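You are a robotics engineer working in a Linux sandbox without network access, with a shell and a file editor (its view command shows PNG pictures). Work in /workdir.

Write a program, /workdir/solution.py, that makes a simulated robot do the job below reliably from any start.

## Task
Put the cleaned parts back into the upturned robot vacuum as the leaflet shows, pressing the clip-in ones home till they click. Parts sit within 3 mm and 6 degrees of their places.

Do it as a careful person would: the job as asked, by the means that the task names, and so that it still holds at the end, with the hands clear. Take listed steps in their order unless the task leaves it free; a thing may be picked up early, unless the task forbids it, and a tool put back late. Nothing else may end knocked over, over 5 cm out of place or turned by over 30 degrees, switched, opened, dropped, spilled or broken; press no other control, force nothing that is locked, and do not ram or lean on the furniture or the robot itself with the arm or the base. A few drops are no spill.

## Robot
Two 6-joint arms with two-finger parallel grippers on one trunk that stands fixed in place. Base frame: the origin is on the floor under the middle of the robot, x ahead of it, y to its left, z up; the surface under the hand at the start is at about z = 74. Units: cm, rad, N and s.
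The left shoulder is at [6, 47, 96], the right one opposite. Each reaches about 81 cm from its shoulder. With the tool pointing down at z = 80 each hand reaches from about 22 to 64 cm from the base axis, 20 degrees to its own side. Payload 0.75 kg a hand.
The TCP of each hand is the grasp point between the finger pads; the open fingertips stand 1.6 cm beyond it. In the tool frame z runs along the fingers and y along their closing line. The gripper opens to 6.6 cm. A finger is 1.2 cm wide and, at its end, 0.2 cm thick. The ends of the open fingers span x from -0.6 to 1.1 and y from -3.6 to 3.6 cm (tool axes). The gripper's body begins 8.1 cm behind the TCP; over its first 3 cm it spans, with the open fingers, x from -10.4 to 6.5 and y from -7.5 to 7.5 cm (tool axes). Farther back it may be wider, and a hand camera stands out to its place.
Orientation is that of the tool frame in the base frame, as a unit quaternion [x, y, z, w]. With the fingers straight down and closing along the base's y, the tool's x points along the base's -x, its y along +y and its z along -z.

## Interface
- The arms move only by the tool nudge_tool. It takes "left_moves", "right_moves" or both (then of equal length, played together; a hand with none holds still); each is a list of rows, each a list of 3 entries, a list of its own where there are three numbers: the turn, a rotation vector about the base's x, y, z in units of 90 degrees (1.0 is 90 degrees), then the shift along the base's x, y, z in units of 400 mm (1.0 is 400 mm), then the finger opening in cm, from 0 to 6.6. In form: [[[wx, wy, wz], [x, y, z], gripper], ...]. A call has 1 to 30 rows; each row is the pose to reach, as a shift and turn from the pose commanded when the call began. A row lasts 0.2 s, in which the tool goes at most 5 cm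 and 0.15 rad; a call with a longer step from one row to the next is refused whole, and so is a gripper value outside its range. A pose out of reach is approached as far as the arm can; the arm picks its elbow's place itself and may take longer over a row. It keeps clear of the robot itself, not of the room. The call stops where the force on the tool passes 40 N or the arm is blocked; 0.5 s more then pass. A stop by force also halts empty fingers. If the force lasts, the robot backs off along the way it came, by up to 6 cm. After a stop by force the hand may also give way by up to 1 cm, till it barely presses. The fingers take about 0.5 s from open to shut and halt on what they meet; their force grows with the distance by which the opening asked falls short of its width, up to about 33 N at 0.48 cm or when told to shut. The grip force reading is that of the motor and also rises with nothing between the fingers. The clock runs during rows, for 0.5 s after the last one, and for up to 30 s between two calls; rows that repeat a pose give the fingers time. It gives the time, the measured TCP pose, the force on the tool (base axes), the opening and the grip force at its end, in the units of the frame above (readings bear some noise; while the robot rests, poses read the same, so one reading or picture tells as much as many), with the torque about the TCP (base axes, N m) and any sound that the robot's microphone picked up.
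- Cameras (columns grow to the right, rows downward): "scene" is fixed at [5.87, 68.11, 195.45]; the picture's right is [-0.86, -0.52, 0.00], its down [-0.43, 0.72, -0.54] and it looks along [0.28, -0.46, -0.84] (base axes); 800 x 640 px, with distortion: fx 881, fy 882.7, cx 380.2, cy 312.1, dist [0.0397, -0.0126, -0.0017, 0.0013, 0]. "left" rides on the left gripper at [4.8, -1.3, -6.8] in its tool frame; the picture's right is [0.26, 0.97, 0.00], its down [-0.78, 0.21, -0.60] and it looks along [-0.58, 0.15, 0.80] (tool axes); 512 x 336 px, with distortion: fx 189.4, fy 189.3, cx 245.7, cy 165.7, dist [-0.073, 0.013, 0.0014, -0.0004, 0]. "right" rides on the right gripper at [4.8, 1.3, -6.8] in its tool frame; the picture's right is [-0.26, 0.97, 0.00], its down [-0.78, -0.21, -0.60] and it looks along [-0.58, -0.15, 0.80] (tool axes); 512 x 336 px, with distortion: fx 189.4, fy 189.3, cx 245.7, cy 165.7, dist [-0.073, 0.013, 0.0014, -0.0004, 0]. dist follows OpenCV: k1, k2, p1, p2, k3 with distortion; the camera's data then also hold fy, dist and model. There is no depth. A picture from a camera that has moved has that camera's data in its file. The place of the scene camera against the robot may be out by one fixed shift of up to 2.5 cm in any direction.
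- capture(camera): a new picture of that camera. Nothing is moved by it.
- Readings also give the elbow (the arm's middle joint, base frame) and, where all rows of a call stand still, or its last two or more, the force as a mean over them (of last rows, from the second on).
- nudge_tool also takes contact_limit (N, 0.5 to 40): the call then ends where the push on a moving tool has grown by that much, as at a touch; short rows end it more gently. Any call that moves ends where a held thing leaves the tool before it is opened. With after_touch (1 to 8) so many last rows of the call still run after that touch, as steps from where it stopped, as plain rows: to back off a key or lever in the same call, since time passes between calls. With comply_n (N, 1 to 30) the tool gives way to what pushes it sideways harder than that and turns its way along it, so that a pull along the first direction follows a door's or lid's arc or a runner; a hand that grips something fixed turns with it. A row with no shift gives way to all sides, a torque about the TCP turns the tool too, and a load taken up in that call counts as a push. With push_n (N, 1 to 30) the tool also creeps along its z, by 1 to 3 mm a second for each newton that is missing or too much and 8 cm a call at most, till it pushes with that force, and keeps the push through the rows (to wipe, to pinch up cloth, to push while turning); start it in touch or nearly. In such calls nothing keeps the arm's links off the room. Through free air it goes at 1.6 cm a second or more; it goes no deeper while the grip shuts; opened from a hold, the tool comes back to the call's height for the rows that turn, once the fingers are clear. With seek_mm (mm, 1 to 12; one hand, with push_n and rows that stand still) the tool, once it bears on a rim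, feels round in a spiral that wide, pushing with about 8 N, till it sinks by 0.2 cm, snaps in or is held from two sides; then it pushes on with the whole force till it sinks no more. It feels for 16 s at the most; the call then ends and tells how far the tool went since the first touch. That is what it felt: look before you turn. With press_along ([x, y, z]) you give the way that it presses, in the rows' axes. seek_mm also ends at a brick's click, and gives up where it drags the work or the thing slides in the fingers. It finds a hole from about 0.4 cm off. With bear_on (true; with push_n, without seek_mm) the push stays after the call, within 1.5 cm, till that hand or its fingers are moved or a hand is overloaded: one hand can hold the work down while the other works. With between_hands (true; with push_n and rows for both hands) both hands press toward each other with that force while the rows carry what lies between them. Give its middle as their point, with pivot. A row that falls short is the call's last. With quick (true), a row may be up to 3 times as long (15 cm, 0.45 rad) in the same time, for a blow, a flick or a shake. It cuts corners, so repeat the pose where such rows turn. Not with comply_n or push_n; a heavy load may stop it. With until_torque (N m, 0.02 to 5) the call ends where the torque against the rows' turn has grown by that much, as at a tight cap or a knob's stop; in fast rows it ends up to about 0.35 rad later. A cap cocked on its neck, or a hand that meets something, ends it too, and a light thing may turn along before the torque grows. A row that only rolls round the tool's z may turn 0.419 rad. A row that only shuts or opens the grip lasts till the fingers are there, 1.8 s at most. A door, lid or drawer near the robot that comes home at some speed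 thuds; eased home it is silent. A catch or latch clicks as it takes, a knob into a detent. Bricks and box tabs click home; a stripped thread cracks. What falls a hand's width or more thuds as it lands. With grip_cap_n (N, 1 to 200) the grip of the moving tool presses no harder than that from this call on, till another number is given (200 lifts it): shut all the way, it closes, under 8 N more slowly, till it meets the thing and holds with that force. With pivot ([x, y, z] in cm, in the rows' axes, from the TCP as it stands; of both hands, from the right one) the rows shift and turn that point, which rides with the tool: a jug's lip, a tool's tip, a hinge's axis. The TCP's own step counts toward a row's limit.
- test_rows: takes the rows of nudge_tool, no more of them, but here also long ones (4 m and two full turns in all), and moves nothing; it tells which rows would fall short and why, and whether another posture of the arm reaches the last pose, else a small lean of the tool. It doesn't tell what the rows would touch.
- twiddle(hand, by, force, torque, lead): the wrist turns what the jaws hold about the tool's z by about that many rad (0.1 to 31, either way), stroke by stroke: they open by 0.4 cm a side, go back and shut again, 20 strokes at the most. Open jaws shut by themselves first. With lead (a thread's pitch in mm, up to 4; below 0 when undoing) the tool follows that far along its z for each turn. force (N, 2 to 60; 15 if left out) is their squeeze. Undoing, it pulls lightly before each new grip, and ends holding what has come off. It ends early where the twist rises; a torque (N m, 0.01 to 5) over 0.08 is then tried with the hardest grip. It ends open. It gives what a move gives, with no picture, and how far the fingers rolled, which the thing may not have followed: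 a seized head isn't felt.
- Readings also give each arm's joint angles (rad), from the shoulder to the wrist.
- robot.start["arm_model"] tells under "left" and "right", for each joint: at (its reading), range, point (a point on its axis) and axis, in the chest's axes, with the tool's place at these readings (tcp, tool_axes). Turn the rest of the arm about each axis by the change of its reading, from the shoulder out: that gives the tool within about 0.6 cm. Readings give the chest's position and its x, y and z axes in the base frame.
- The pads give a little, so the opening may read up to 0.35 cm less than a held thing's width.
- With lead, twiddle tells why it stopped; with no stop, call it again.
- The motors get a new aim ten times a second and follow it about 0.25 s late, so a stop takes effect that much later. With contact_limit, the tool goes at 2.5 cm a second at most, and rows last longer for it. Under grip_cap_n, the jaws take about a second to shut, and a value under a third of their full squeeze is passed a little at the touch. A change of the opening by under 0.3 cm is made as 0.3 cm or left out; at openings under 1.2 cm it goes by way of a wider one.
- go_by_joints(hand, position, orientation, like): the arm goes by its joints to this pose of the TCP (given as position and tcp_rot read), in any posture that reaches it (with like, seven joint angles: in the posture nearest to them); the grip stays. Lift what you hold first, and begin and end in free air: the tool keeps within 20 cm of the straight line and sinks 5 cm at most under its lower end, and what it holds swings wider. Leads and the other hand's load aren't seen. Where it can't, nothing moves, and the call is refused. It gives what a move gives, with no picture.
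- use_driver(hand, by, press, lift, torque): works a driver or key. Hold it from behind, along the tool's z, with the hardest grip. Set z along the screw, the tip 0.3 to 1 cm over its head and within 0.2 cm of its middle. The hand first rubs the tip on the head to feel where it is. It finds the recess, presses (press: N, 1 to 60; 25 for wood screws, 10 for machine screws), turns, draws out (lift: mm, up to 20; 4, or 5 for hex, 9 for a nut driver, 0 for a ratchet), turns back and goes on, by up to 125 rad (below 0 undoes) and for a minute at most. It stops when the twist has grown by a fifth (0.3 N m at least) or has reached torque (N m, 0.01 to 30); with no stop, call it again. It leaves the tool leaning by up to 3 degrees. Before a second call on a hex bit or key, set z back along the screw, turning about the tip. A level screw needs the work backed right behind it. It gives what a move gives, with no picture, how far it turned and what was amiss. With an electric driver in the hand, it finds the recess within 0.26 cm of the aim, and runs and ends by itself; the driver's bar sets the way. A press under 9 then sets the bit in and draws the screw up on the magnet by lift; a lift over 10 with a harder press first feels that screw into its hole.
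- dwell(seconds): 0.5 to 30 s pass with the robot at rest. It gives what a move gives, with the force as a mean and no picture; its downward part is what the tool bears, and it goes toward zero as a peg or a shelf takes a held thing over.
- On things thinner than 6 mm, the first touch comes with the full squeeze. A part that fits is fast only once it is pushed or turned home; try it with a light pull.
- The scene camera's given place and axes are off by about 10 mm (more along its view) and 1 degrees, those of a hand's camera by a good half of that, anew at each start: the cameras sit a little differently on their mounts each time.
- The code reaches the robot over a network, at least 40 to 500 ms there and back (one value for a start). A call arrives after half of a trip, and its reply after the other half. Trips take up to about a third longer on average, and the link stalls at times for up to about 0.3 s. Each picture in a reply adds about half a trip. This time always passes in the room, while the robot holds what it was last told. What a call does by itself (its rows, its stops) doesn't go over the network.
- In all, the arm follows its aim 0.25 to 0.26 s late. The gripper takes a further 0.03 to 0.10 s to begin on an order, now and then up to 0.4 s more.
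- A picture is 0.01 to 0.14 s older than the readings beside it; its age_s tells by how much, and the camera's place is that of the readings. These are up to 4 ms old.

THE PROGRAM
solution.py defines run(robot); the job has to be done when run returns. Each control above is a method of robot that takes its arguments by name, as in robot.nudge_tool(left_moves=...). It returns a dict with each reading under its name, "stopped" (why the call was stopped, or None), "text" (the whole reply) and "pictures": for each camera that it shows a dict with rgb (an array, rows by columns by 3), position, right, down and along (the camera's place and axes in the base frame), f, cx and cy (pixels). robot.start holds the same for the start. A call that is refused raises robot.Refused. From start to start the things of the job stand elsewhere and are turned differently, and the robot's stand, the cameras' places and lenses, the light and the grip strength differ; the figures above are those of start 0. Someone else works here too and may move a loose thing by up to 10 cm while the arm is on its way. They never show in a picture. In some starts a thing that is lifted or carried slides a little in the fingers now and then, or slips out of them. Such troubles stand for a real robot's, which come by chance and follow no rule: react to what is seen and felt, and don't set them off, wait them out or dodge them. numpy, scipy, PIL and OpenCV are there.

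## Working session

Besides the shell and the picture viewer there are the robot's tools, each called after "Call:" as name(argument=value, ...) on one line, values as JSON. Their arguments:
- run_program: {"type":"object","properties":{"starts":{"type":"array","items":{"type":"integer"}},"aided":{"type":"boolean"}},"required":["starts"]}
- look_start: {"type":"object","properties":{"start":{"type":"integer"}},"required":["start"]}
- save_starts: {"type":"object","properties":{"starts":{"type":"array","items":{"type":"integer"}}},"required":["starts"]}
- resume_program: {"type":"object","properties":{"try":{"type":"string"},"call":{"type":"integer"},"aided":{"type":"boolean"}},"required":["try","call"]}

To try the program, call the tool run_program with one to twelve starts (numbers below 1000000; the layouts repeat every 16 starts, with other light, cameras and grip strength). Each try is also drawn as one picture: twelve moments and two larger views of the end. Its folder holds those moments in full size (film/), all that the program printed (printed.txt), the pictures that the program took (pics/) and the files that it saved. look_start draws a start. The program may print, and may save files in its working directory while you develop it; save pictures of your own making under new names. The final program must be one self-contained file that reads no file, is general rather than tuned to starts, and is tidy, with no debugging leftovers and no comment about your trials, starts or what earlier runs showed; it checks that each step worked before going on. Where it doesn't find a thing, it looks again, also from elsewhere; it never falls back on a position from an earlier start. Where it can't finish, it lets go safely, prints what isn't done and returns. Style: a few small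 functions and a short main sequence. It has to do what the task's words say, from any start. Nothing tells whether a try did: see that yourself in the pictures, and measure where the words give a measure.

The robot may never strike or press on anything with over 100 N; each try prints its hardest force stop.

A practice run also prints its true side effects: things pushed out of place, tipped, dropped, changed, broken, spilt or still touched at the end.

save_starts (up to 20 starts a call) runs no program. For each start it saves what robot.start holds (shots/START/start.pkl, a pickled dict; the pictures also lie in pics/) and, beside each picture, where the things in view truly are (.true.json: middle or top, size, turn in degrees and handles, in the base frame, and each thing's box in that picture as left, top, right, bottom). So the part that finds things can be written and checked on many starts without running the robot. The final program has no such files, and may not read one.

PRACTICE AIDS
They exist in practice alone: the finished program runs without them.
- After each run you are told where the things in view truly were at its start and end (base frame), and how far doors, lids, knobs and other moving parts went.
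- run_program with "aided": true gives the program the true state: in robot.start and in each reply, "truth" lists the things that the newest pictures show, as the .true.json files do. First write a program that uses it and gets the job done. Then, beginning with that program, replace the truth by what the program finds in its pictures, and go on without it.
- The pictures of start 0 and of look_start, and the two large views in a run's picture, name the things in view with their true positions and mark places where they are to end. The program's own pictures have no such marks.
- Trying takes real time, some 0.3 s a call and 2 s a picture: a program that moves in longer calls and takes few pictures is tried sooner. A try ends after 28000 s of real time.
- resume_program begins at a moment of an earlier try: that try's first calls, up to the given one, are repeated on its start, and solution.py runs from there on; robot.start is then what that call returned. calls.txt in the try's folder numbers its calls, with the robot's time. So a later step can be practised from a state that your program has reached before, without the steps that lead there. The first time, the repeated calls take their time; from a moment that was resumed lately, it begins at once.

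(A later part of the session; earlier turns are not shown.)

View /workdir/pics/a.png

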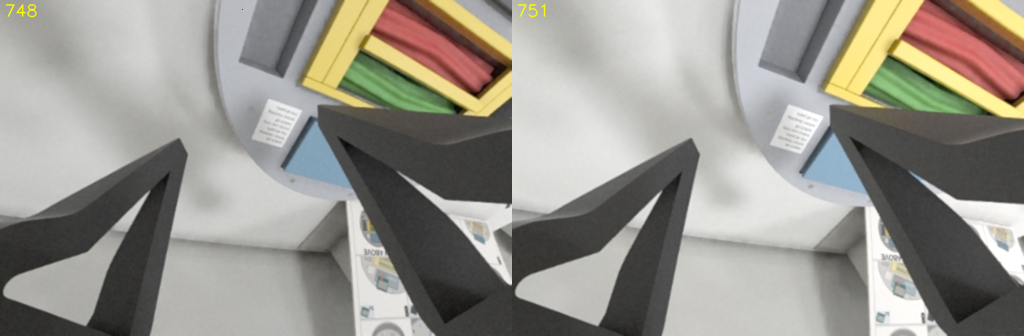

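```bash
cd /workdir; wc -l src/*.py; cat src/a_geometry.py src/b_vision.py
```

```text
   98 src/a_geometry.py
  284 src/b_vision.py
   89 src/c_robot_model.py
  181 src/d_deck.py
  103 src/f_calibrate.py
   94 src/g_plan.py
  209 src/h_arm.py
  221 src/i_find.py
  222 src/j_handle.py
  136 src/k_main.py
 1637 total
"""Put the cleaned parts back into the upturned robot vacuum, in the leaflet's order.

Lengths are in cm and poses are 4 x 4 matrices. Everything is found by fitting edge models to the pictures.
"""
import cv2
import numpy as np
from scipy.optimize import least_squares
from scipy.spatial import ConvexHull

X, Y, Z = np.eye(3)


class Trouble(Exception):
    """A step did not work out."""


# ---------------------------------------------------------------- poses

def unit(v):
    return v / (np.linalg.norm(v, axis=-1, keepdims=True) + 1e-12)


def pose(at=(0, 0, 0), turn=np.eye(3)):
    T = np.eye(4)
    T[:3, :3], T[:3, 3] = turn, at
    return T


def twist(x):
    return pose(x[:3], cv2.Rodrigues(np.array(x[3:], float))[0])


def untwist(T):
    R = T[:3, :3]
    sine = np.array([R[2, 1] - R[1, 2], R[0, 2] - R[2, 0], R[1, 0] - R[0, 1]]) / 2
    angle = np.arctan2(np.linalg.norm(sine), (np.trace(R) - 1) / 2)
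    return np.r_[T[:3, 3], unit(sine) * angle if angle < 3 else cv2.Rodrigues(R.copy())[0][:, 0]]


def spin(axis, degrees):
    return twist(np.r_[0, 0, 0, np.radians(degrees) * np.asarray(axis)])


def inv(T):
    return pose(-T[:3, :3].T @ T[:3, 3], T[:3, :3].T)


def apply(T, points):
    return np.asarray(points) @ T[:3, :3].T + T[:3, 3]


def raised(T, height):
    return pose(height * Z) @ T


def turned(T, degrees, pivot=np.zeros(3)):
    """The pose turned about the vertical through a point of its own."""
    return pose(apply(T, pivot)) @ spin(Z, degrees) @ pose(-apply(T, pivot)) @ T


def apart(A, B):
    """Distance and angle (degrees) between two poses."""
    x = untwist(inv(A) @ B)
    return np.linalg.norm(x[:3]), np.degrees(np.linalg.norm(x[3:]))


def heading(T):
    return np.degrees(np.arctan2(T[1, 0], T[0, 0]))


def loose(shift, turn, T=np.eye(4)):
    """Information matrix of a pose T that may be off by so many cm and degrees, along the axes that T is given in."""
    axes = np.kron(np.eye(2), T[:3, :3])
    return axes.T @ np.diag(1 / np.r_[np.broadcast_to(shift, 3), np.radians(np.broadcast_to(turn, 3))] ** 2) @ axes


def hinged(shift, turn, T):
    """Like loose, but the turns are about the origin of the frame that T is given in."""
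    lever = np.eye(6)
    lever[:3, 3:] = np.cross(T[:3, 3] @ T[:3, :3], np.eye(3)).T
    return lever.T @ loose(shift, turn, T) @ lever


def lying(T, shift=1.0, turn=8.0):
    """The information matrix for a thing that lies on a level surface of known height."""
    return loose((shift, shift, 0.15), (0.7, 0.7, turn), T)


def both(half, middle=0.0):
    return middle - half, middle + half


def lattice(xs, ys, zs):
    return np.stack(np.meshgrid(xs, ys, zs, indexing="ij"), -1).reshape(-1, 3).astype(float)


def steps(half, step):
    return np.arange(-half, half + step / 2, step)


# ---------------------------------------------------------------- edge models

SOLID, ROUND, MARK = range(3)   # a corner of a body, a mere outline, a line drawn on a face
BLACK, DARK, HOLLOW, PALE, WHITE, TOP, ANY, BLUE, STEEL, SLATE, TEAL, GREEN, YELLOW, ORANGE, RED = range(15)
# Least and most brightness against the table, hue, saturation, and whether it is brighter than what lies around it.
TONES = np.array([
    (0, 0.25, 185, 0, -1), (0, 0.45, 185, 0, -1), (0, 0.6, 185, 0, -1), (0.3, 1.5, 185, 0, 0), (0.35, 1.6, 185, 0, 1),
    (0.6, 1.6, 185, 0, 1), (0, 9, 0, -1, 0), (0.1, 0.9, 192, 0.28, 0), (0.1, 0.95, 175, 0.16, 0), (0.1, 1.1, 175, 0.1, 0),
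    (0.1, 0.9, 148, 0.19, 0), (0.1, 0.9, 79, 0.26, 0), (0.15, 1.1, 18, 0.3, 0), (0.15, 1, 352.5, 0.35, 0), (0.1, 0.9, 331.5, 0.44, 0)])


class Shape:
    """Points along a body's edges, and the convex lumps (sets of planes) that it is made of."""

    def __init__(self, step=0.25):
        self.step, self.rows, self.lumps = step, np.zeros((0, 16)), []

    def add(self, points, along, n1, n2, radius, kind, tone, gap):
        """A row holds a point, the edge's direction, its two faces' normals, its rounding, kind, tone and spacing."""
        columns = [np.broadcast_to(c, points.shape) for c in (points, along, n1, n2)]
        self.rows = np.vstack([self.rows, np.hstack(columns + [np.tile([radius, kind, tone, gap], (len(points), 1))])])
        return self

    def count(self, length, least):
        return max(least, round(length / self.step))

    def line(self, a, b, n1, n2, radius, kind, tone):
        a, b = np.array(a, float), np.array(b, float)
        length = np.linalg.norm(b - a)
        trim = min(0.12, length / 4)
        n = self.count(length - 2 * trim, 1)
        s = trim + (length - 2 * trim) * (np.arange(n)[:, None] + 0.5) / n
        return self.add(a + unit(b - a) * s, unit(b - a), n1, n2, radius, kind, tone, length / n)

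    def ring(self, frame, size, z, radius, kind, tone, face=1):
        n = self.count(2 * np.pi * size, 12)
        a = 2 * np.pi * np.arange(n)[:, None] / n
        u, v, w = frame[:3, :3].T
        out = np.cos(a) * u + np.sin(a) * v
        return self.add(frame[:3, 3] + out * (size - radius) + w * (z - face * radius), np.cross(w, out),
                        face * w, out, radius, kind, tone, 2 * np.pi * size / n)

    def patch(self, x, y, z, tone, frame=pose()):
        for k, (u, v) in enumerate(((x, y), (y, x))):
            for side in (0, 1):
                a = np.full((2, 3), float(z))
                a[:, k], a[:, 1 - k] = u, v[side]
                self.line(*apply(frame, a), frame[:3, 2], frame[:3, 1 - k] * (2 * side - 1), 0, MARK, tone)
        return self

    def box(self, x, y, z, radius, tone, kind=SOLID):
        core = np.array([x, y, z], float) + [radius, -radius]
        for k, si, sj in np.ndindex(3, 2, 2):
            i, j, a = (k + 1) % 3, (k + 2) % 3, np.zeros((2, 3))
            a[:, k], a[:, i], a[:, j] = core[k], core[i, si], core[j, sj]
            self.line(*a, np.eye(3)[i] * (2 * si - 1), np.eye(3)[j] * (2 * sj - 1), radius, kind, tone)
        return self.block(x, y, z, 0.03 + 0.3 * radius)

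    def drum(self, frame, size, z, radius, tone, rims=(0, 1)):
        u, v, w = frame[:3, :3].T
        for end in rims:
            self.ring(frame, size, z[end], radius, SOLID, tone, 2 * end - 1)
        for n1, n2 in ((u, v), (v, -u), (-u, -v), (-v, u)):
            self.line(frame[:3, 3] + w * (z[0] + radius), frame[:3, 3] + w * (z[1] - radius), n1, n2, size, ROUND, tone)
        a = np.arange(12)[:, None] * np.pi / 6
        normals = np.r_[np.cos(a) * u + np.sin(a) * v, [-w, w]]
        far = np.r_[[0.965 * size] * 12, -z[0], z[1]] - 0.03 - 0.3 * radius
        self.lumps.append(np.c_[normals, far + normals @ frame[:3, 3]])
        return self

    def block(self, x, y, z, shrink=0.0):
        ends = np.array([x, y, z], float)
        self.lumps.append(np.c_[np.r_[-np.eye(3), np.eye(3)], np.r_[-ends[:, 0], ends[:, 1]] - shrink])
        return self

    def hull(self, points, shrink=0.0):
        planes = np.unique(ConvexHull(points).equations.round(5), axis=0)
        self.lumps.append(np.c_[planes[:, :3], -planes[:, 3] - shrink])
        return self

    def facets(self, points, tone):
        hull = ConvexHull(points)
        normals = hull.equations[:, :3]
        for (i, k), j in np.ndenumerate(hull.neighbors):
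            if j > i and normals[i] @ normals[j] < 0.999:
                self.line(*points[np.delete(hull.simplices[i], k)], normals[i], normals[j], 0, ROUND, tone)
        return self.hull(points, 0.03)

    def hides(self, eye, points, margin=0.0):
        hidden, rays = np.zeros(len(points), bool), points - eye
        for planes in self.lumps:
            room = (planes[:, 3] + margin - planes[:, :3] @ eye)[:, None]
            rate = planes[:, :3] @ rays.T
            t = room / np.where(np.abs(rate) < 1e-9, 1e-9, rate)
            hidden |= np.where(rate < 0, t, 0).max(0) < np.where(rate >= 0, t, 1).min(0)
        return hidden

    def room(self, points):
        """About how far the points lie outside the body."""
        return np.min([(points @ planes[:, :3].T - planes[:, 3]).max(-1) for planes in self.lumps], axis=0)

    def extent(self):
        return np.linalg.norm(self.rows[:, :3], axis=1).max() + 1 if len(self.rows) else np.inf

    def outline(self, T, others=()):
        """Rows seen by a camera that has the body at T; for every row its point, outward way and whether it is outline."""
        p, along, n1, n2 = self.rows[:, :12].reshape(-1, 4, 3).transpose(1, 0, 2)
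        radius, kind = self.rows[:, 12], self.rows[:, 13]
        eye = inv(T)[:3, 3]
        view = unit(p - eye)
        f1, f2 = (n1 * view).sum(1) < 0, (n2 * view).sum(1) < 0
        out = np.cross(along, p - eye)
        grown = radius / np.sqrt(np.clip(1 - radius ** 2 / ((out ** 2).sum(1) + 1e-9), 0.3, 1))
        out = unit(out) * np.where((out * np.where((kind == MARK)[:, None], n2, n1 + n2)).sum(1) < 0, -1, 1)[:, None]
        rim = (f1 != f2) & (kind != MARK)
        at = p + np.where(rim[:, None], out * grown[:, None], unit(n1 + n2) * radius[:, None])
        seen = np.where(kind == MARK, (n1 * view).sum(1) < -0.15, rim | (f1 & f2 & (kind == SOLID)))
        seen = np.flatnonzero(seen & (apply(T, at)[:, 2] > 1.5))
        seen = seen[~self.hides(eye, at[seen])]
        for other, place, margin in others:
            to = inv(place)
            seen = seen[~other.hides(to[:3, 3], apply(to @ T, at[seen]), margin)]
        return seen, at, out, rim | (kind == MARK)


def likeness(rgb, tone, lenient=1.0):
    """How well colours match a tone (0 to 1), and how strongly they show it."""
    least, most, hue, full, bright = tone
    total = rgb.sum(-1) + 0.05
    u, v = (rgb[..., 0] - rgb[..., 2]) / total, (2 * rgb[..., 1] - rgb[..., 0] - rgb[..., 2]) / total / 1.732
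    along = u * np.cos(np.radians(hue)) + v * np.sin(np.radians(hue))
    across = v * np.cos(np.radians(hue)) - u * np.sin(np.radians(hue))
    coloured = ((along - np.clip(along, 0.62 * full / lenient, 1.5 * full * max(1, lenient - 0.3))) / (0.15 * full + 1e-6)) ** 2
    coloured += (across / (0.012 + 0.07 * np.abs(along)) / lenient) ** 2
    grey = np.maximum(np.hypot(along - 0.02, across) - 0.03, 0) ** 2 / (0.03 * lenient ** 2) ** 2
    off = (total / 3 - np.clip(total / 3, least, most)) ** 2 / 0.1 ** 2 + np.where(full > 0, coloured, grey * (full == 0))
    return np.exp(-0.5 * off), np.where(full > 0, along, bright * total / 3)


def table_white(rgb):
    """The colour of the table, taken as the bright end of the picture's greys."""
    px = np.float32(rgb[::3, ::3].reshape(-1, 3))
    px = px[np.ptp(px, axis=1) < 0.22 * px.max(1)]
    level = px.mean(1)
    low, high = np.percentile(level, [80, 97])
    return np.median(px[(level >= low) & (level <= high)], axis=0)


class Picture:
    """A picture in units of the table's white, with the camera's place and the things that block its view."""

    def __init__(self, data, white, place=None):
        self.f, self.c = np.array([data["f"], data.get("fy", data["f"])]), np.array([data["cx"], data["cy"]])
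        self.dist, self.place, self.blocks, self.maps = np.array(data.get("dist", np.zeros(5))), place, [], {}
        if place is None:
            u, _, v = np.linalg.svd(np.array([data["right"], data["down"], data["along"]]).T)
            self.place = pose(data["position"], u @ v)
        self.rgb = cv2.GaussianBlur(np.float32(data["rgb"]), (0, 0), 0.7) / np.float32(white)

    def project(self, points):
        xy = points[..., :2] / np.maximum(points[..., 2:], 0.3)
        x, y = xy[..., 0], xy[..., 1]
        r2 = np.minimum(x * x + y * y, 3.5)
        k1, k2, p1, p2, k3 = self.dist
        xy = xy * (1 + r2 * (k1 + r2 * (k2 + r2 * k3)))[..., None]
        xy += np.stack([2 * p1 * x * y + p2 * (r2 + 2 * x * x), p1 * (r2 + 2 * y * y) + 2 * p2 * x * y], -1)
        return xy * self.f + self.c

    def inside(self, px, border=3):
        return np.all((px > border) & (px < np.array(self.rgb.shape[1::-1]) - 1 - border), axis=-1)

    def sample(self, px):
        return cv2.remap(self.rgb, np.float32(px), None, cv2.INTER_LINEAR, borderMode=cv2.BORDER_REPLICATE)

    def seen_from_camera(self, place, others):
        to = inv(self.place)
        return to @ place, [(shape, to @ T, margin) for shape, T, margin in [*self.blocks, *others]]

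    def probe(self, shape, T, others, reach):
        """Look for each edge point along its normal: places (pixels), their scores, and how the pose moves them."""
        seen, at, out, rim = shape.outline(T, others)
        px = self.project(apply(T, at[seen]))
        seen, px = seen[self.inside(px)], px[self.inside(px)]
        if len(seen) < 6:
            return None
        at, out, rim, rows = at[seen], out[seen], rim[seen], shape.rows[seen]
        along = self.project(apply(T, at + 0.01 * rows[:, 3:6])) - px
        share = np.minimum(1, np.linalg.norm(along, axis=1) * 25 * rows[:, 15]) * np.where(rim, 1, 0.3)
        along = unit(along)
        normal = along[:, ::-1] * [1, -1]
        normal *= np.sign(((self.project(apply(T, at + 0.01 * out)) - px) * normal).sum(1))[:, None]
        offsets = np.arange(-reach - 2, reach + 3)
        grid = px[:, None] + offsets[:, None] * normal[:, None]
        rgb = sum(self.sample(grid + k * along[:, None]) for k in (-1.3, 0, 1.3)) / 3
        jump = np.linalg.norm(rgb[:, 2:] - rgb[:, :-2], axis=2)
        a, b, c = jump[:, :-2], jump[:, 1:-1], jump[:, 2:]
        where = offsets[2:-2] + np.clip(0.5 * (a - c) / np.minimum(a - 2 * b + c, -1e-6), -0.5, 0.5)
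        inner, outer = rgb[:, :-4], rgb[:, 4:]
        contrast = b / (0.1 + (inner + outer).mean(2) / 2)
        score = (b >= a) * (b > c) * contrast ** 2 / (contrast ** 2 + 0.15 ** 2) * self.inside(grid[:, 2:-2], 1)
        tone = TONES[rows[:, 14].astype(int)].T[:, :, None]
        (own, strong), (beyond, weak) = likeness(inner, tone, 1.7), likeness(outer, tone, 1.7)
        score *= own * np.where(rim[:, None], np.where(strong >= weak, 1, 0.15), 0.8 * beyond)
        slope = np.stack([((self.project(apply(T, at + 0.001 * e)) - px) * normal).sum(1) for e in np.eye(3)], 1) * 1000
        return dict(J=np.c_[slope, np.cross(at, slope)], where=where, score=score, share=share, seen=seen, px=px, normal=normal)

    def fit(self, shape, expected, info, others=(), reaches=(10, 5, 3, 2), start=None):
        """Pull a shape onto the picture's edges, held by the prior (expected, info)."""
        T0, others = self.seen_from_camera(expected, others)
        T = T0 if start is None else inv(self.place) @ start
        for reach in reaches:
            found = self.probe(shape, T, others, reach)
            if found is None:
                return Fit(expected, 0.0, 0.0, np.zeros((6, 6)))
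            J, x, off = found["J"], np.zeros(6), untwist(inv(T0) @ T)
            for width in np.array([0.6, 0.45, 0.35, 0.3]) * reach + 0.2:
                where, weight = nearest_edges(found, J @ x, width)
                H = 2 * (J.T * weight) @ J
                x = np.linalg.solve(H + info, 2 * (J.T * weight) @ where - info @ off)
            T = T @ twist(x)
        amount = found["share"].sum()
        return Fit(self.place @ T, nearest_edges(found, J @ x, 1.0)[1].sum() / amount, amount, H)

    def edge_maps(self, spread):
        """For eight directions, how near each pixel is to an edge that runs that way."""
        if spread not in self.maps:
            gx, gy = (cv2.Sobel(self.rgb, cv2.CV_32F, i, 1 - i, scale=0.25) for i in (1, 0))
            level = 0.1 + cv2.blur(self.rgb, (5, 5)).mean(2)
            slopes = [np.linalg.norm(gx * np.cos(a) + gy * np.sin(a), axis=2) / level for a in np.arange(8) * np.pi / 8]
            edges = [np.float32(np.maximum(slopes[k] - 2 * slopes[k - 4], 0)) ** 2 for k in range(8)]
            edges = [cv2.dilate(e / (e + 0.12 ** 2), np.ones((spread, spread))) for e in edges]
            self.maps[spread] = np.array([cv2.GaussianBlur(e, (0, 0), spread / 2.5) for e in edges])
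        return self.maps[spread]

    def sweep(self, shape, place, shifts, spread, others=()):
        """How well the shape's outline meets edges at each of these shifts (in its own axes)."""
        T, others = self.seen_from_camera(place, others)
        seen, at, _, rim = shape.outline(T, others)
        seen = seen[rim[seen] & self.inside(self.project(apply(T, at[seen])))]
        seen = seen[::max(1, len(seen) // 120)]
        if len(seen) < 6:
            return np.zeros(len(shifts))
        points, maps = apply(T, at[seen]), self.edge_maps(spread)
        way = self.project(apply(T, at[seen] + 0.01 * shape.rows[seen, 3:6])) - self.project(points)
        bins = np.round(np.arctan2(way[:, 0], -way[:, 1]) * 8 / np.pi).astype(int) % 8
        px = np.round(self.project(points + (shifts @ T[:3, :3].T)[:, None])).astype(int)
        return maps[bins, px[..., 1].clip(0, maps.shape[1] - 1), px[..., 0].clip(0, maps.shape[2] - 1)].mean(1)

    def search(self, shape, place, info, span, turns, others=(), tries=3):
        """Fit a shape that may lie up to span cm to the side of the given place, and be turned by any of these turns."""
        pixel = np.linalg.norm(place[:3, 3] - self.place[:3, 3]) / self.f[0]
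        grid = steps(np.ceil(span / 3 / pixel) * 3 * pixel, 3 * pixel)
        shifts, starts = lattice(grid, grid, [0]), []
        for turn in turns:
            T = turned(place, turn, (shape.rows[:, :3].min(0) + shape.rows[:, :3].max(0)) / 2)
            score = self.sweep(shape, T, shifts @ T[:3, :3], 5, others)
            starts.append((score.max(), pose(shifts[score.argmax()]) @ T))
        starts = [T for _, T in sorted(starts, key=lambda s: -s[0])[:tries]]
        return max((self.fit(shape, T, info, others, (8, 5, 3, 2)) for T in starts), key=lambda fit: fit.quality)

    def shows(self, points, others=()):
        """Which of these points of the room are in the picture and not hidden, and their pixels."""
        local = apply(inv(self.place), points)
        px = self.project(local)
        seen = self.inside(px) & (local[:, 2] > 0.55 * np.linalg.norm(local, axis=1))
        for shape, place, margin in [*self.blocks, *others]:
            to = inv(place)
            seen[seen] = ~shape.hides(apply(to, self.place[:3, 3]), apply(to, points[seen]), margin)
        return seen, px


class Fit:
    """A pose, the share of the visible edges that agree with it, their amount, and the information they give."""

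    def __init__(self, place, quality, amount, info):
        self.place, self.quality, self.amount, self.info = place, quality, amount, info


def nearest_edges(found, guess, width):
    weight = found["score"] * np.exp(-0.5 * ((found["where"] - guess[:, None]) / width) ** 2)
    best = weight.argmax(1)[:, None]
    return np.take_along_axis(found["where"], best, 1)[:, 0], np.take_along_axis(weight, best, 1)[:, 0] * found["share"]
```

```bash
cd /workdir; cat src/d_deck.py src/i_find.py
```

```text
# ---------------------------------------------------------------- the vacuum and its parts

TABLE, DECK_HEIGHT = 74.0, 7.0
ON_SIDE = pose((-2.7, 0, 1.6)) @ spin(Y, 90)


def deck_shape():
    """The upturned vacuum. Its frame lies on the deck, with y toward the dust cassette's bay."""
    s = Shape(0.4)
    for half, y in ((6.11, both(2.91, 9.28)), (7.11, both(1.49, -1.15)), (7.11, both(1.49, 2.11)), (3.71, both(2.01, -7.01))):
        s.patch(both(half), y, 0, HOLLOW)
    s.ring(pose((0, -12.4, 0)), 1.66, 0, 0, MARK, HOLLOW).ring(pose(), 15.15, 0, 0, MARK, PALE)
    s.patch((7.2, 10.05), (6.2, 10.03), 0, WHITE)
    for k in (-1, 1):
        s.patch(both(1.71, 11.3 * k), both(4.01, 0.48), 0, HOLLOW).patch(both(0.37, 8 * k), both(1.21, 0.48), 0, HOLLOW)
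        s.patch(both(0.79, 12.39 * k), both(0.49, -5.9), 0.05, HOLLOW).patch(both(0.685, 3.6 * k), both(0.99, -12.2), 0.05, ANY)
        s.drum(pose((9.02 * k, -9.69, 0)), 0.27, (0, 0.88), 0.1, ANY, rims=(1,))
    return s


def slab(x, y, z, radius, tone, kind=SOLID):
    return Shape().box(both(x), both(y), (0, z), radius, tone, kind)


def plate_on_plug(plate, plug, tone):
    return slab(*plug, 0.8, 0.05, tone, ROUND).box(both(plate[0]), both(plate[1]), (0.8, 1), 0.05, tone, ROUND)


def window(shape, x, y, z, kind, tone, face=Z):
    """The four edges round an opening."""
    for (a, b), normal in zip([((x[0], y[0]), (x[1], y[0])), ((x[0], y[1]), (x[1], y[1])),
                               ((x[0], y[0]), (x[0], y[1])), ((x[1], y[0]), (x[1], y[1]))], (Y, -Y, X, -X)):
        shape.line((*a, z), (*b, z), face, normal, 0, kind, tone)
    return shape


def roller_shape(tone):
    s = Shape().drum(pose((0, 0, 1.4)) @ spin(Y, 90), 1.31, both(6.23), 0, tone, rims=())
    return s.box((-7, -6.23), both(1.39), (0, 2.8), 0.2, DARK).box((6.23, 7), both(1.39), (0, 2.8), 0.2, DARK)


def guard_shape():
    s = Shape(0.35).box(both(8.5), both(3.8), (0.78, 1.8), 0.04, YELLOW, ROUND)
    s.lumps.clear()
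    window(s, both(6.03), both(3.23), 1.8, ROUND, YELLOW).box(both(6.2), both(0.39), (1.4, 2.4), 0.04, YELLOW, ROUND)
    for k in (-1, 1):
        s.line((-7.3, 3.23 * k, 0.78), (7.3, 3.23 * k, 0.78), -Z, -k * Y, 0, ROUND, YELLOW)
        s.block(both(8.5), both(0.28, 3.52 * k), (0.78, 1.8), 0.04).block(both(0.6, 7.9 * k), both(3.8), (0.78, 1.8), 0.04)
        s.block(both(1.2, 7.23 * k), both(3.8), (1.55, 1.8), 0.04).box(both(0.27, 8 * k), both(1.1), (0, 0.78), 0.03, DARK, ROUND)
    return s


def cassette_shape():
    s = slab(6, 2.8, 4, 0.04, SLATE)
    s.lumps.clear()
    for k in (-1, 1):
        window(s, both(2.82, 2.93 * k), both(2.53), 4, SOLID, ANY)
        s.block(both(6), both(0.135, 2.665 * k), (0, 4), 0.04).block(both(0.125, 5.875 * k), both(2.8), (0, 4), 0.04)
    return s.block(both(0.11), both(2.8), (0, 4), 0.04).block(both(6), both(2.8), (0, 0.25), 0.04)


def wheel_shape():
    axle = pose((0, 0, 2.8)) @ spin(Y, 90)
    s = slab(1.62, 3.91, 3, 0.22, DARK).drum(axle, 2.6, both(0.95), 0.4, DARK)
    return s.ring(axle, 1.71, 0.95, 0, MARK, WHITE).ring(axle, 1.71, -0.95, 0, MARK, WHITE, -1)


def caster_shape():
    barrel = [(k * x, r * np.cos(a), 2.33 + 0.97 * r * np.sin(a)) for x, r in ((0.44, 1.11), (0.91, 0.66)) for k in (-1, 1)
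              for a in np.linspace(0, np.pi, 7)]
    return Shape(0.12).drum(pose(), 1.55, (0, 2.33), 0.05, PALE).facets(np.array(barrel), DARK)


def brush_shape():
    s = Shape(0.15).drum(pose(), 1.09, (0, 1.65), 0.08, ORANGE)
    for k in (-1, 1):
        s.drum(pose((0, 0, 1)) @ spin(Y, 90 * k), 0.24, (1, 2.2), 0.05, ORANGE, rims=(1,))
        a, b, c, d = [(k * x, y, 1.12) for x, y in ((2.2, -0.08), (4.6, -0.45), (4.6, 0.45), (2.2, 0.08))]
        s.line(a, b, Z, -Y, 0, MARK, DARK).line(b, c, Z, k * X, 0, MARK, DARK).line(c, d, Z, Y, 0, MARK, DARK)
        s.block(both(1.2, 3.4 * k), both(0.3), (1, 1.1), 0.03)
    return s


class Grasp:
    """The tool's pose in a part's frame, the part's width there, and how much worse than the best grasp it is.

    A rough grasp is good for turning a part over, but not for putting it in."""

    def __init__(self, tool, width, cost, rough):
        self.tool, self.width, self.cost, self.rough = tool, width, cost, rough
        self.opening, self.release = min(WIDE, width + 1.8), min(WIDE, width + 0.8)


def pinches(turns, points, width, cost=0.0, pitches=steps(55, 5), past=None, rest=pose()):
    """Grasps that close along y, turned by turns. The fingertips end at the point's height, or so far past the point."""
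    grasps = []
    for turn, point, pitch in [(t + flip, p, a) for t in turns for flip in (0, 180) for p in points for a in pitches]:
        raised = 0.49 * abs(np.sin(np.radians(pitch))) if past is None else 0
        tool = pose(np.add(point, raised * Z)) @ spin(Z, turn) @ spin(Y, pitch) @ DOWN @ pose((-0.33, 0, (past or 0) - TIP))
        grasps.append(Grasp(inv(rest) @ tool, width, cost + 0.3 * np.hypot(*point[:2]), past is not None))
    return grasps


class Kind:
    """A kind of part. Its frame lies in the middle of its underside, as it is to sit in the vacuum.

    usual is the share of its edges that a picture shows as a rule, and blob the patch of it that has its tone."""

    def __init__(self, name, shape, size, tone, usual, grasps, turns=(0, 180), rests=(pose(),), blob=None):
        self.name, self.shape, self.size, self.tone, self.usual = name, shape, np.array(size), tone, usual
        self.grasps, self.turns, self.rests, self.blob = grasps, turns, rests, blob
        self.corners = lattice(*[both(half) for half in (self.size[:2] if blob is None else np.array(blob)) / 2], (0, size[2]))
        for grasp in grasps:    # the camera ought to see the near end of a part in the hand
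            grasp.cost += np.clip(1.5 * (apply(inv(grasp.tool), self.corners)[:, 0].max() - 4.3), 0, 4)

    def doubt(self, rest):
        """The turns that a part may have against its footprint."""
        if self.blob is not None:
            return range(0, 180, 12)
        sides = np.abs(rest[:2, :3]) @ self.size
        return [a + b for a in (-8, 0, 8) for b in range(0, 180 if rest[2, 2] > 0.5 else 360, 90 if np.ptp(sides) < 2.5 else 180)]


def along(offsets, height):
    return [(x, 0, height) for x in offsets]


def filter_grasps():
    return pinches([0], [(0, 0, 0.55)], 4.6) + pinches([90], [(0, 0, 0.55)], 5.2, 0.3)


DECK = deck_shape()
CASING = Shape().drum(pose(), 15.5, (-DECK_HEIGHT, -0.03), 0, ANY)
BATTERY = Kind("battery pack", slab(3.6, 1.9, 2.03, 0.3, BLUE).patch(both(2.53), both(1.22), 2.05, WHITE), (7.2, 3.8, 2), BLUE, 0.8,
               pinches([0], along((0, -1.5, 1.5), 0.95), 3.8))
COVER = Kind("battery cover", plate_on_plug((4.2, 2.5), (3.6, 1.9), DARK), (8.4, 5, 1), DARK, 0.85,
             pinches([0], along((0, -1, 1, -2.5, 2.5), 0.5), 5))
GREEN_ROLLER, RED_ROLLER = (Kind(name + " roller", roller_shape(tone), (14, 2.8, 2.8), tone, 0.7,
                                 pinches([0], along((0, -3.4, 3.4, -5, 5), 0.9), 2.6)) for name, tone in (("green", GREEN), ("red", RED)))
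GUARD = Kind("roller guard", guard_shape(), (17, 7.6, 2.4), YELLOW, 0.7, pinches([0], along((0, -4.7, 4.7), 1.5), 0.8))
CASSETTE = Kind("dust cassette", cassette_shape(), (12, 5.6, 4), STEEL, 0.6,
                pinches([0], along((0, -2.4, 2.4, -4, 4), 2.4), 5.6) + pinches([90], [(0, 0, 2.7)], 0.25, 0.5, steps(45, 5)), turns=(0,))
FOAM = Kind("foam filter", slab(2.6, 2.3, 1.3, 0.08, DARK), (5.2, 4.6, 1.3), DARK, 0.85, filter_grasps())
PLEATED = Kind("pleated filter", window(slab(2.6, 2.3, 1.4, 0.05, TEAL), both(2.31), both(2), 1.4, MARK, TEAL), (5.2, 4.6, 1.4), TEAL, 0.65,
               filter_grasps())
LID = Kind("cassette lid", plate_on_plug((6, 2.8), (5.6, 2.4), STEEL), (12, 5.6, 1), STEEL, 0.75,
           pinches([0], along((0, -2.4, 2.4, -4, 4), 0.5), 5.6))
BRUSH = Kind("side brush", brush_shape(), (9.2, 2.2, 1.7), ORANGE, 0.75, pinches([0, -25, 25], [(0, 0, 0.5)], 2.2), blob=(2.2, 2.2))
CASTER = Kind("swivel caster", caster_shape(), (3.1, 3.1, 3.4), DARK, 0.68, pinches(range(0, 180, 30), [(0, 0, 1.2)], 3.1), blob=(2, 2))
WHEEL = Kind("wheel unit", wheel_shape(), (3.2, 7.8, 5.4), DARK, 0.8,
             pinches([90], [(0, 0, 3.4)], 1.9) + pinches([0], [(0, 0, 3.88)], 5, 0.5, steps(70, 5), past=0.4)
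             + pinches([90], [(0, 0, 1.1)], 5.3, rest=ON_SIDE), rests=(pose(), ON_SIDE))


class Step:
    """One of the leaflet's steps: the part, and where its underside is to sit on the deck (or in another part).

    It meets the rim of its bay so far above that seat, and is let go so far above it. Walls hide what lies in the bay."""

    def __init__(self, kind, seat, rim, release, bay=None, clips=True, within=None):
        self.kind, self.seat, self.rim, self.release, self.clips, self.within = kind, pose(seat), rim, release, clips, within
        self.walls = Shape()
        for k in (-1, 1) if bay else ():
            self.walls.block(both(5, k * (bay[0] + 5)), both(15), (-3, rim - 0.03))
            self.walls.block(both(15), both(5, k * (bay[1] + 5)), (-3, rim - 0.03))


STEPS = [Step(BATTERY, (0, -7.01, -2.8), 2.8, 2.0, (3.71, 2.01), clips=False),
         Step(COVER, (0, -7.01, -0.6), 0.6, 0.25, (3.71, 2.01)),
         Step(GREEN_ROLLER, (0, 2.11, -2.2), 2.2, 1.45, (7.11, 1.49), clips=False),
         Step(RED_ROLLER, (0, -1.15, -2.2), 2.2, 1.45, (7.11, 1.49), clips=False),
         Step(GUARD, (0, 0.48, -0.8), 0.8, 0.2, (8.37, 1.21)),
         Step(CASSETTE, (0, 9.28, -3.5), 3.5, 1.3, (6.11, 2.91)),
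         Step(FOAM, (2.93, 0, 0.25), 3.75, 3.33, clips=False, within=CASSETTE),
         Step(PLEATED, (2.93, 0, 1.55), 2.45, 2.03, clips=False, within=CASSETTE),
         Step(LID, (0, 0, 3.3), 0.7, 0.35, within=CASSETTE),
         Step(CASTER, (0, -12.4, -1.5), 1.5, 0.45, (1.66, 1.66)),
         *(Step(WHEEL, (x, 0.48, -3), 3, 0.3, (1.71, 4.01)) for x in (11.3, -11.3)),
         *(Step(BRUSH, (x, -9.69, 0), 0.88, 0.25) for x in (9.02, -9.02))]


# ---------------------------------------------------------------- finding the parts

CELL = 0.3


class Part:
    """A part and where it lies; None while that is not known."""

    def __init__(self, kind):
        self.kind, self.place, self.last_seen, self.seated, self.clicked = kind, None, None, False, False

    def lose(self):
        self.last_seen, self.place = self.place[:3, 3], None

    @property
    def on_table(self):
        return self.place is not None and not self.seated and self.place[2, 3] < TABLE + 2.5

    @property
    def top(self):
        """A point in the middle of the side that is up."""
        size = self.kind.size
        return apply(self.place, size * Z) if self.place[2, 2] > 0.7 else apply(self.place, size * Z / 3) + size[0] / 2 * Z


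class Bench:
    """What is known of the table: the vacuum, the parts, and spots that were seen bare."""

    def __init__(self, arms, deck):
        self.arms, self.deck, self.bare = {arm.side: arm for arm in arms}, deck, np.zeros((0, 4))
        self.parts, self.load, self.home = [Part(step.kind) for step in STEPS], None, deck

    def use(self, side):
        """Hand over to this arm, with the other one out of its way."""
        for arm in self.arms.values():
            if arm.side != side:
                arm.park()
        return self.arms[side]

    def holder(self, step):
        return next((part for part in self.parts if part.kind is step.within), None)

    def seat(self, step, like=None):
        """Where a step's part is to sit; of the two ways round, the one that is more like the given pose."""
        seat = (self.holder(step).place if step.within else self.deck) @ step.seat
        return seat if like is None or like[:3, 0] @ seat[:3, 0] > 0 or len(step.kind.turns) == 1 else seat @ spin(Z, 180)

    def obstacles(self, *but):
        return [(HULL, self.deck)] + [(part.kind.shape, part.place) for part in self.parts if part.place is not None and part not in but]

    def room(self, points, *but):
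        return np.min([shape.room(apply(inv(place), points)) for shape, place in self.obstacles(*but)], axis=0)

    def hiders(self, picture, *but):
        return [(shape, T, 0.0) for shape, T in self.obstacles(*but)[1:] if np.linalg.norm(T[:3, 3] - picture.place[:3, 3]) < 50]

    @property
    def clicks(self):
        return sum(arm.clicks for arm in self.arms.values())

    @property
    def casing(self):
        return [(CASING, self.deck, 0.0)]


def top_view(pictures, grid, height, hiders):
    """Each picture's colours on a level grid, and how much they count."""
    points = grid.reshape(-1, 3) + height * Z
    for picture in pictures:
        steep = unit(picture.place[:3, 3] - points)[:, 2]
        seen, px = np.zeros(len(points), bool), np.zeros((len(points), 2))
        seen[steep > 0.6], px[steep > 0.6] = picture.shows(points[steep > 0.6], hiders)
        yield picture.sample(px.reshape(*grid.shape[:2], 2)), (seen * steep ** 6).reshape(grid.shape[:2])


def tone_map(views, tone):
    total = sum(weight for _, weight in views)
    return np.float32(sum(likeness(rgb, TONES[tone], 1.3)[0] * weight for rgb, weight in views) / (total + 1e-6))


def footprint(size, turn):
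    """A template that asks for a rectangle's tone within it and against that tone around it."""
    line = steps(np.ceil((np.hypot(*size) / 2 + 1.5) / CELL) * CELL, CELL)
    out = (np.abs(apply(spin(Z, -turn), lattice(line, line, [0]))[:, :2]) - np.array(size) / 2).max(1).reshape(len(line), -1)
    inner, ring = out < 0, (out > 0.5) & (out < 1.4)
    return np.float32(inner / inner.sum() - ring / ring.sum())


def candidates(kind, rest, tones, grid, count):
    """Places where the map of the kind's tone looks most like its footprint."""
    size = np.abs(rest[:2, :3]) @ kind.size if kind.blob is None else kind.blob
    turns = np.arange(0, 180, 12)
    scores = np.array([cv2.filter2D(tones, -1, footprint(size, turn), borderType=cv2.BORDER_REPLICATE) for turn in turns])
    best = scores.max(0)
    for _ in range(count):
        at = np.unravel_index(best.argmax(), best.shape)
        if best[at] < 0.08:
            return
        yield pose(grid[at]) @ spin(Z, turns[scores[:, at[0], at[1]].argmax()]) @ rest
        best[np.linalg.norm(grid - grid[at], axis=-1) < max(size) / 2 + 1] = 0


def good_views(kind, place, pictures, hiders):
    """The pictures that show most of a part, the best first."""
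    points = apply(place, lattice(*[np.linspace(-0.5, 0.5, 3)] * 2, (0.5, 1)) * kind.size)
    shares = [picture.shows(points, hiders)[0].mean() for picture in pictures]
    worth = [share ** 2 * unit(p.place[:3, 3] - place[:3, 3])[2] / np.linalg.norm(p.place[:3, 3] - place[:3, 3])
             for p, share in zip(pictures, shares)]
    return [pictures[k] for k in np.argsort(worth)[::-1] if shares[k] > 0.6 and worth[k] > 0.4 * max(worth)][:3]


def blueness(place, pictures):
    """How blue the floor of one half of the cassette looks. That of the half for the filters bears a white label."""
    points, shades = apply(place, lattice(steps(2, 0.5) + 2.93, steps(1.5, 0.5), [0.3])), [0.5]
    for picture in pictures:
        seen, px = picture.shows(points, [(CASSETTE.shape, place, 0.0)])
        shades += list(likeness(picture.sample(px[None])[0], TONES[STEEL], 1.3)[0][seen])
    return np.mean(shades)


def examine(kind, place, pictures, hiders, span=0.6, turns=(0,)):
    """Fit a part in the picture that shows it best, and judge that fit by the others too. None if none shows it."""
    views = good_views(kind, place, pictures, hiders)
    if not views:
        return None
    fit = views[0].search(kind.shape, place, lying(place), span, turns, hiders)
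    fits = [fit] + [picture.fit(kind.shape, fit.place, lying(fit.place, 0.25, 2), hiders, (4, 3, 2)) for picture in views[1:]]
    fit.quality = sum(f.quality * f.amount for f in fits) / (sum(f.amount for f in fits) + 1e-6) / kind.usual
    if kind is CASSETTE and blueness(fit.place, views) > blueness(fit.place @ spin(Z, 180), views):
        fit.place = fit.place @ spin(Z, 180)
    return fit


def overlap(kind, place, other):
    points = apply(inv(other.place) @ place, lattice(*[(-0.3, 0, 0.3)] * 2, [0.5]) * kind.size)
    return np.any(np.all(np.abs(points - other.kind.size * Z / 2) < other.kind.size / 2 + [0, 0, 1], axis=1))


def take_stock(bench, pictures):
    """Bring the loose parts' places up to date, and look for those whose place isn't known."""
    for part in bench.parts:
        if part.on_table:
            fit = examine(part.kind, part.place, pictures, bench.casing + bench.hiders(pictures[0], part))
            if fit is not None and fit.quality > 0.55:
                part.place = fit.place
            elif fit is not None:
                part.lose()
    kinds = {part.kind.name: part.kind for part in bench.parts if part.place is None}.values()
    eyes = np.array([picture.place[:2, 3] for picture in pictures])
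    xs, ys = (np.arange(low - 24, high + 30, CELL) for low, high in zip(eyes.min(0), eyes.max(0)))
    grid, found, views = lattice(xs, ys, [TABLE]).reshape(len(xs), len(ys), 3), [], {}
    for kind, rest in [(kind, rest) for kind in kinds for rest in kind.rests]:
        height = round(np.abs(rest[2, :3]) @ kind.size - 0.3)
        if height not in views:
            views[height] = list(top_view(pictures, grid, height, bench.casing))
        for place in candidates(kind, rest, tone_map(views[height], kind.tone), grid, 8 if kind.tone == DARK else 4):
            fit = examine(kind, place, pictures, bench.casing, 1.2, kind.doubt(rest))
            if fit is not None and fit.quality > 0.55:
                found.append((fit, kind))
    for fit, kind in sorted(found, key=lambda pair: -pair[0].quality):
        wanted = [part for part in bench.parts if part.kind is kind and part.place is None]
        if wanted and not any(overlap(kind, fit.place, other) for other in bench.parts if other.place is not None):
            wanted[0].place = fit.place
    return grid, found


def photograph(bench, side, targets, distance=30):
    """Pictures of these points, from above."""
    arm, pictures = bench.use(side), []
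    arm.opening = WIDE
    for target in targets:
        choices = [arm.facing(target, distance + more, 0, pitch) for more in (0, 7) for pitch in (5, 15, 25, 35, 45, -10, -25)]
        choices = [T for T in choices if strain(side, T) < 6 and STAND.room(apply(T, np.r_[BODY, finger_points(WIDE)])).min() > 2]
        if choices:
            arm.travel(choices[0])
            pictures.append(arm.look())
    return pictures


def survey(bench, distance=30):
    """Look over the whole table on both sides of the vacuum, and note how far its top goes."""
    pictures = []
    for side in SHOULDER:
        around = [(x, y) for k, y in enumerate((52, 36, 21)) for x in (-15, 2, 19)[::1 - 2 * (k % 2)]] + [(-19, 5)]
        pictures += photograph(bench, side, [bench.deck[:3, 3] + (x, -MIRROR[side] * y, -DECK_HEIGHT) for x, y in around], distance)
    grid, _ = take_stock(bench, pictures)
    top = tone_map(list(top_view(pictures, grid, 0, bench.casing)), TOP) > 0.6
    for part in bench.parts:
        if part.on_table:
            top |= part.kind.shape.room(apply(inv(part.place), grid + 0.9 * Z)) < 2.5
    top = cv2.morphologyEx(np.uint8(top), cv2.MORPH_CLOSE, np.ones((9, 9)))
    room = CELL * cv2.distanceTransform(np.pad(top, 1), cv2.DIST_L2, 5)[1:-1, 1:-1]
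    spots = np.dstack([grid, room])[::13, ::13].reshape(-1, 4)
    bench.bare = spots[spots[:, 3] > 3]


def nearer_side(point):
    return "left" if point[1] > 0 else "right"


def look_around(bench, point, offsets, distance):
    pictures = photograph(bench, nearer_side(point), np.array(offsets) + (*point[:2], TABLE), distance)
    if pictures:
        take_stock(bench, pictures)


def locate(bench, part):
    """Look where a part lies now. What has gone from its place is sought close by, and this part then all over the table."""
    if part.on_table:
        look_around(bench, part.place[:3, 3], [(0, 0, 0)], 22)
    for other in bench.parts:
        for offsets in ([(0, 0, 0)], [(6, 8, 0), (6, -8, 0), (-7, 0, 0)]):
            if other.place is None and other.last_seen is not None:
                look_around(bench, other.last_seen, offsets, 26)
        other.last_seen = None
    if part.place is None:
        survey(bench, 25)
    if part.place is None:
        raise Trouble(f"the {part.kind.name} was not found")
```

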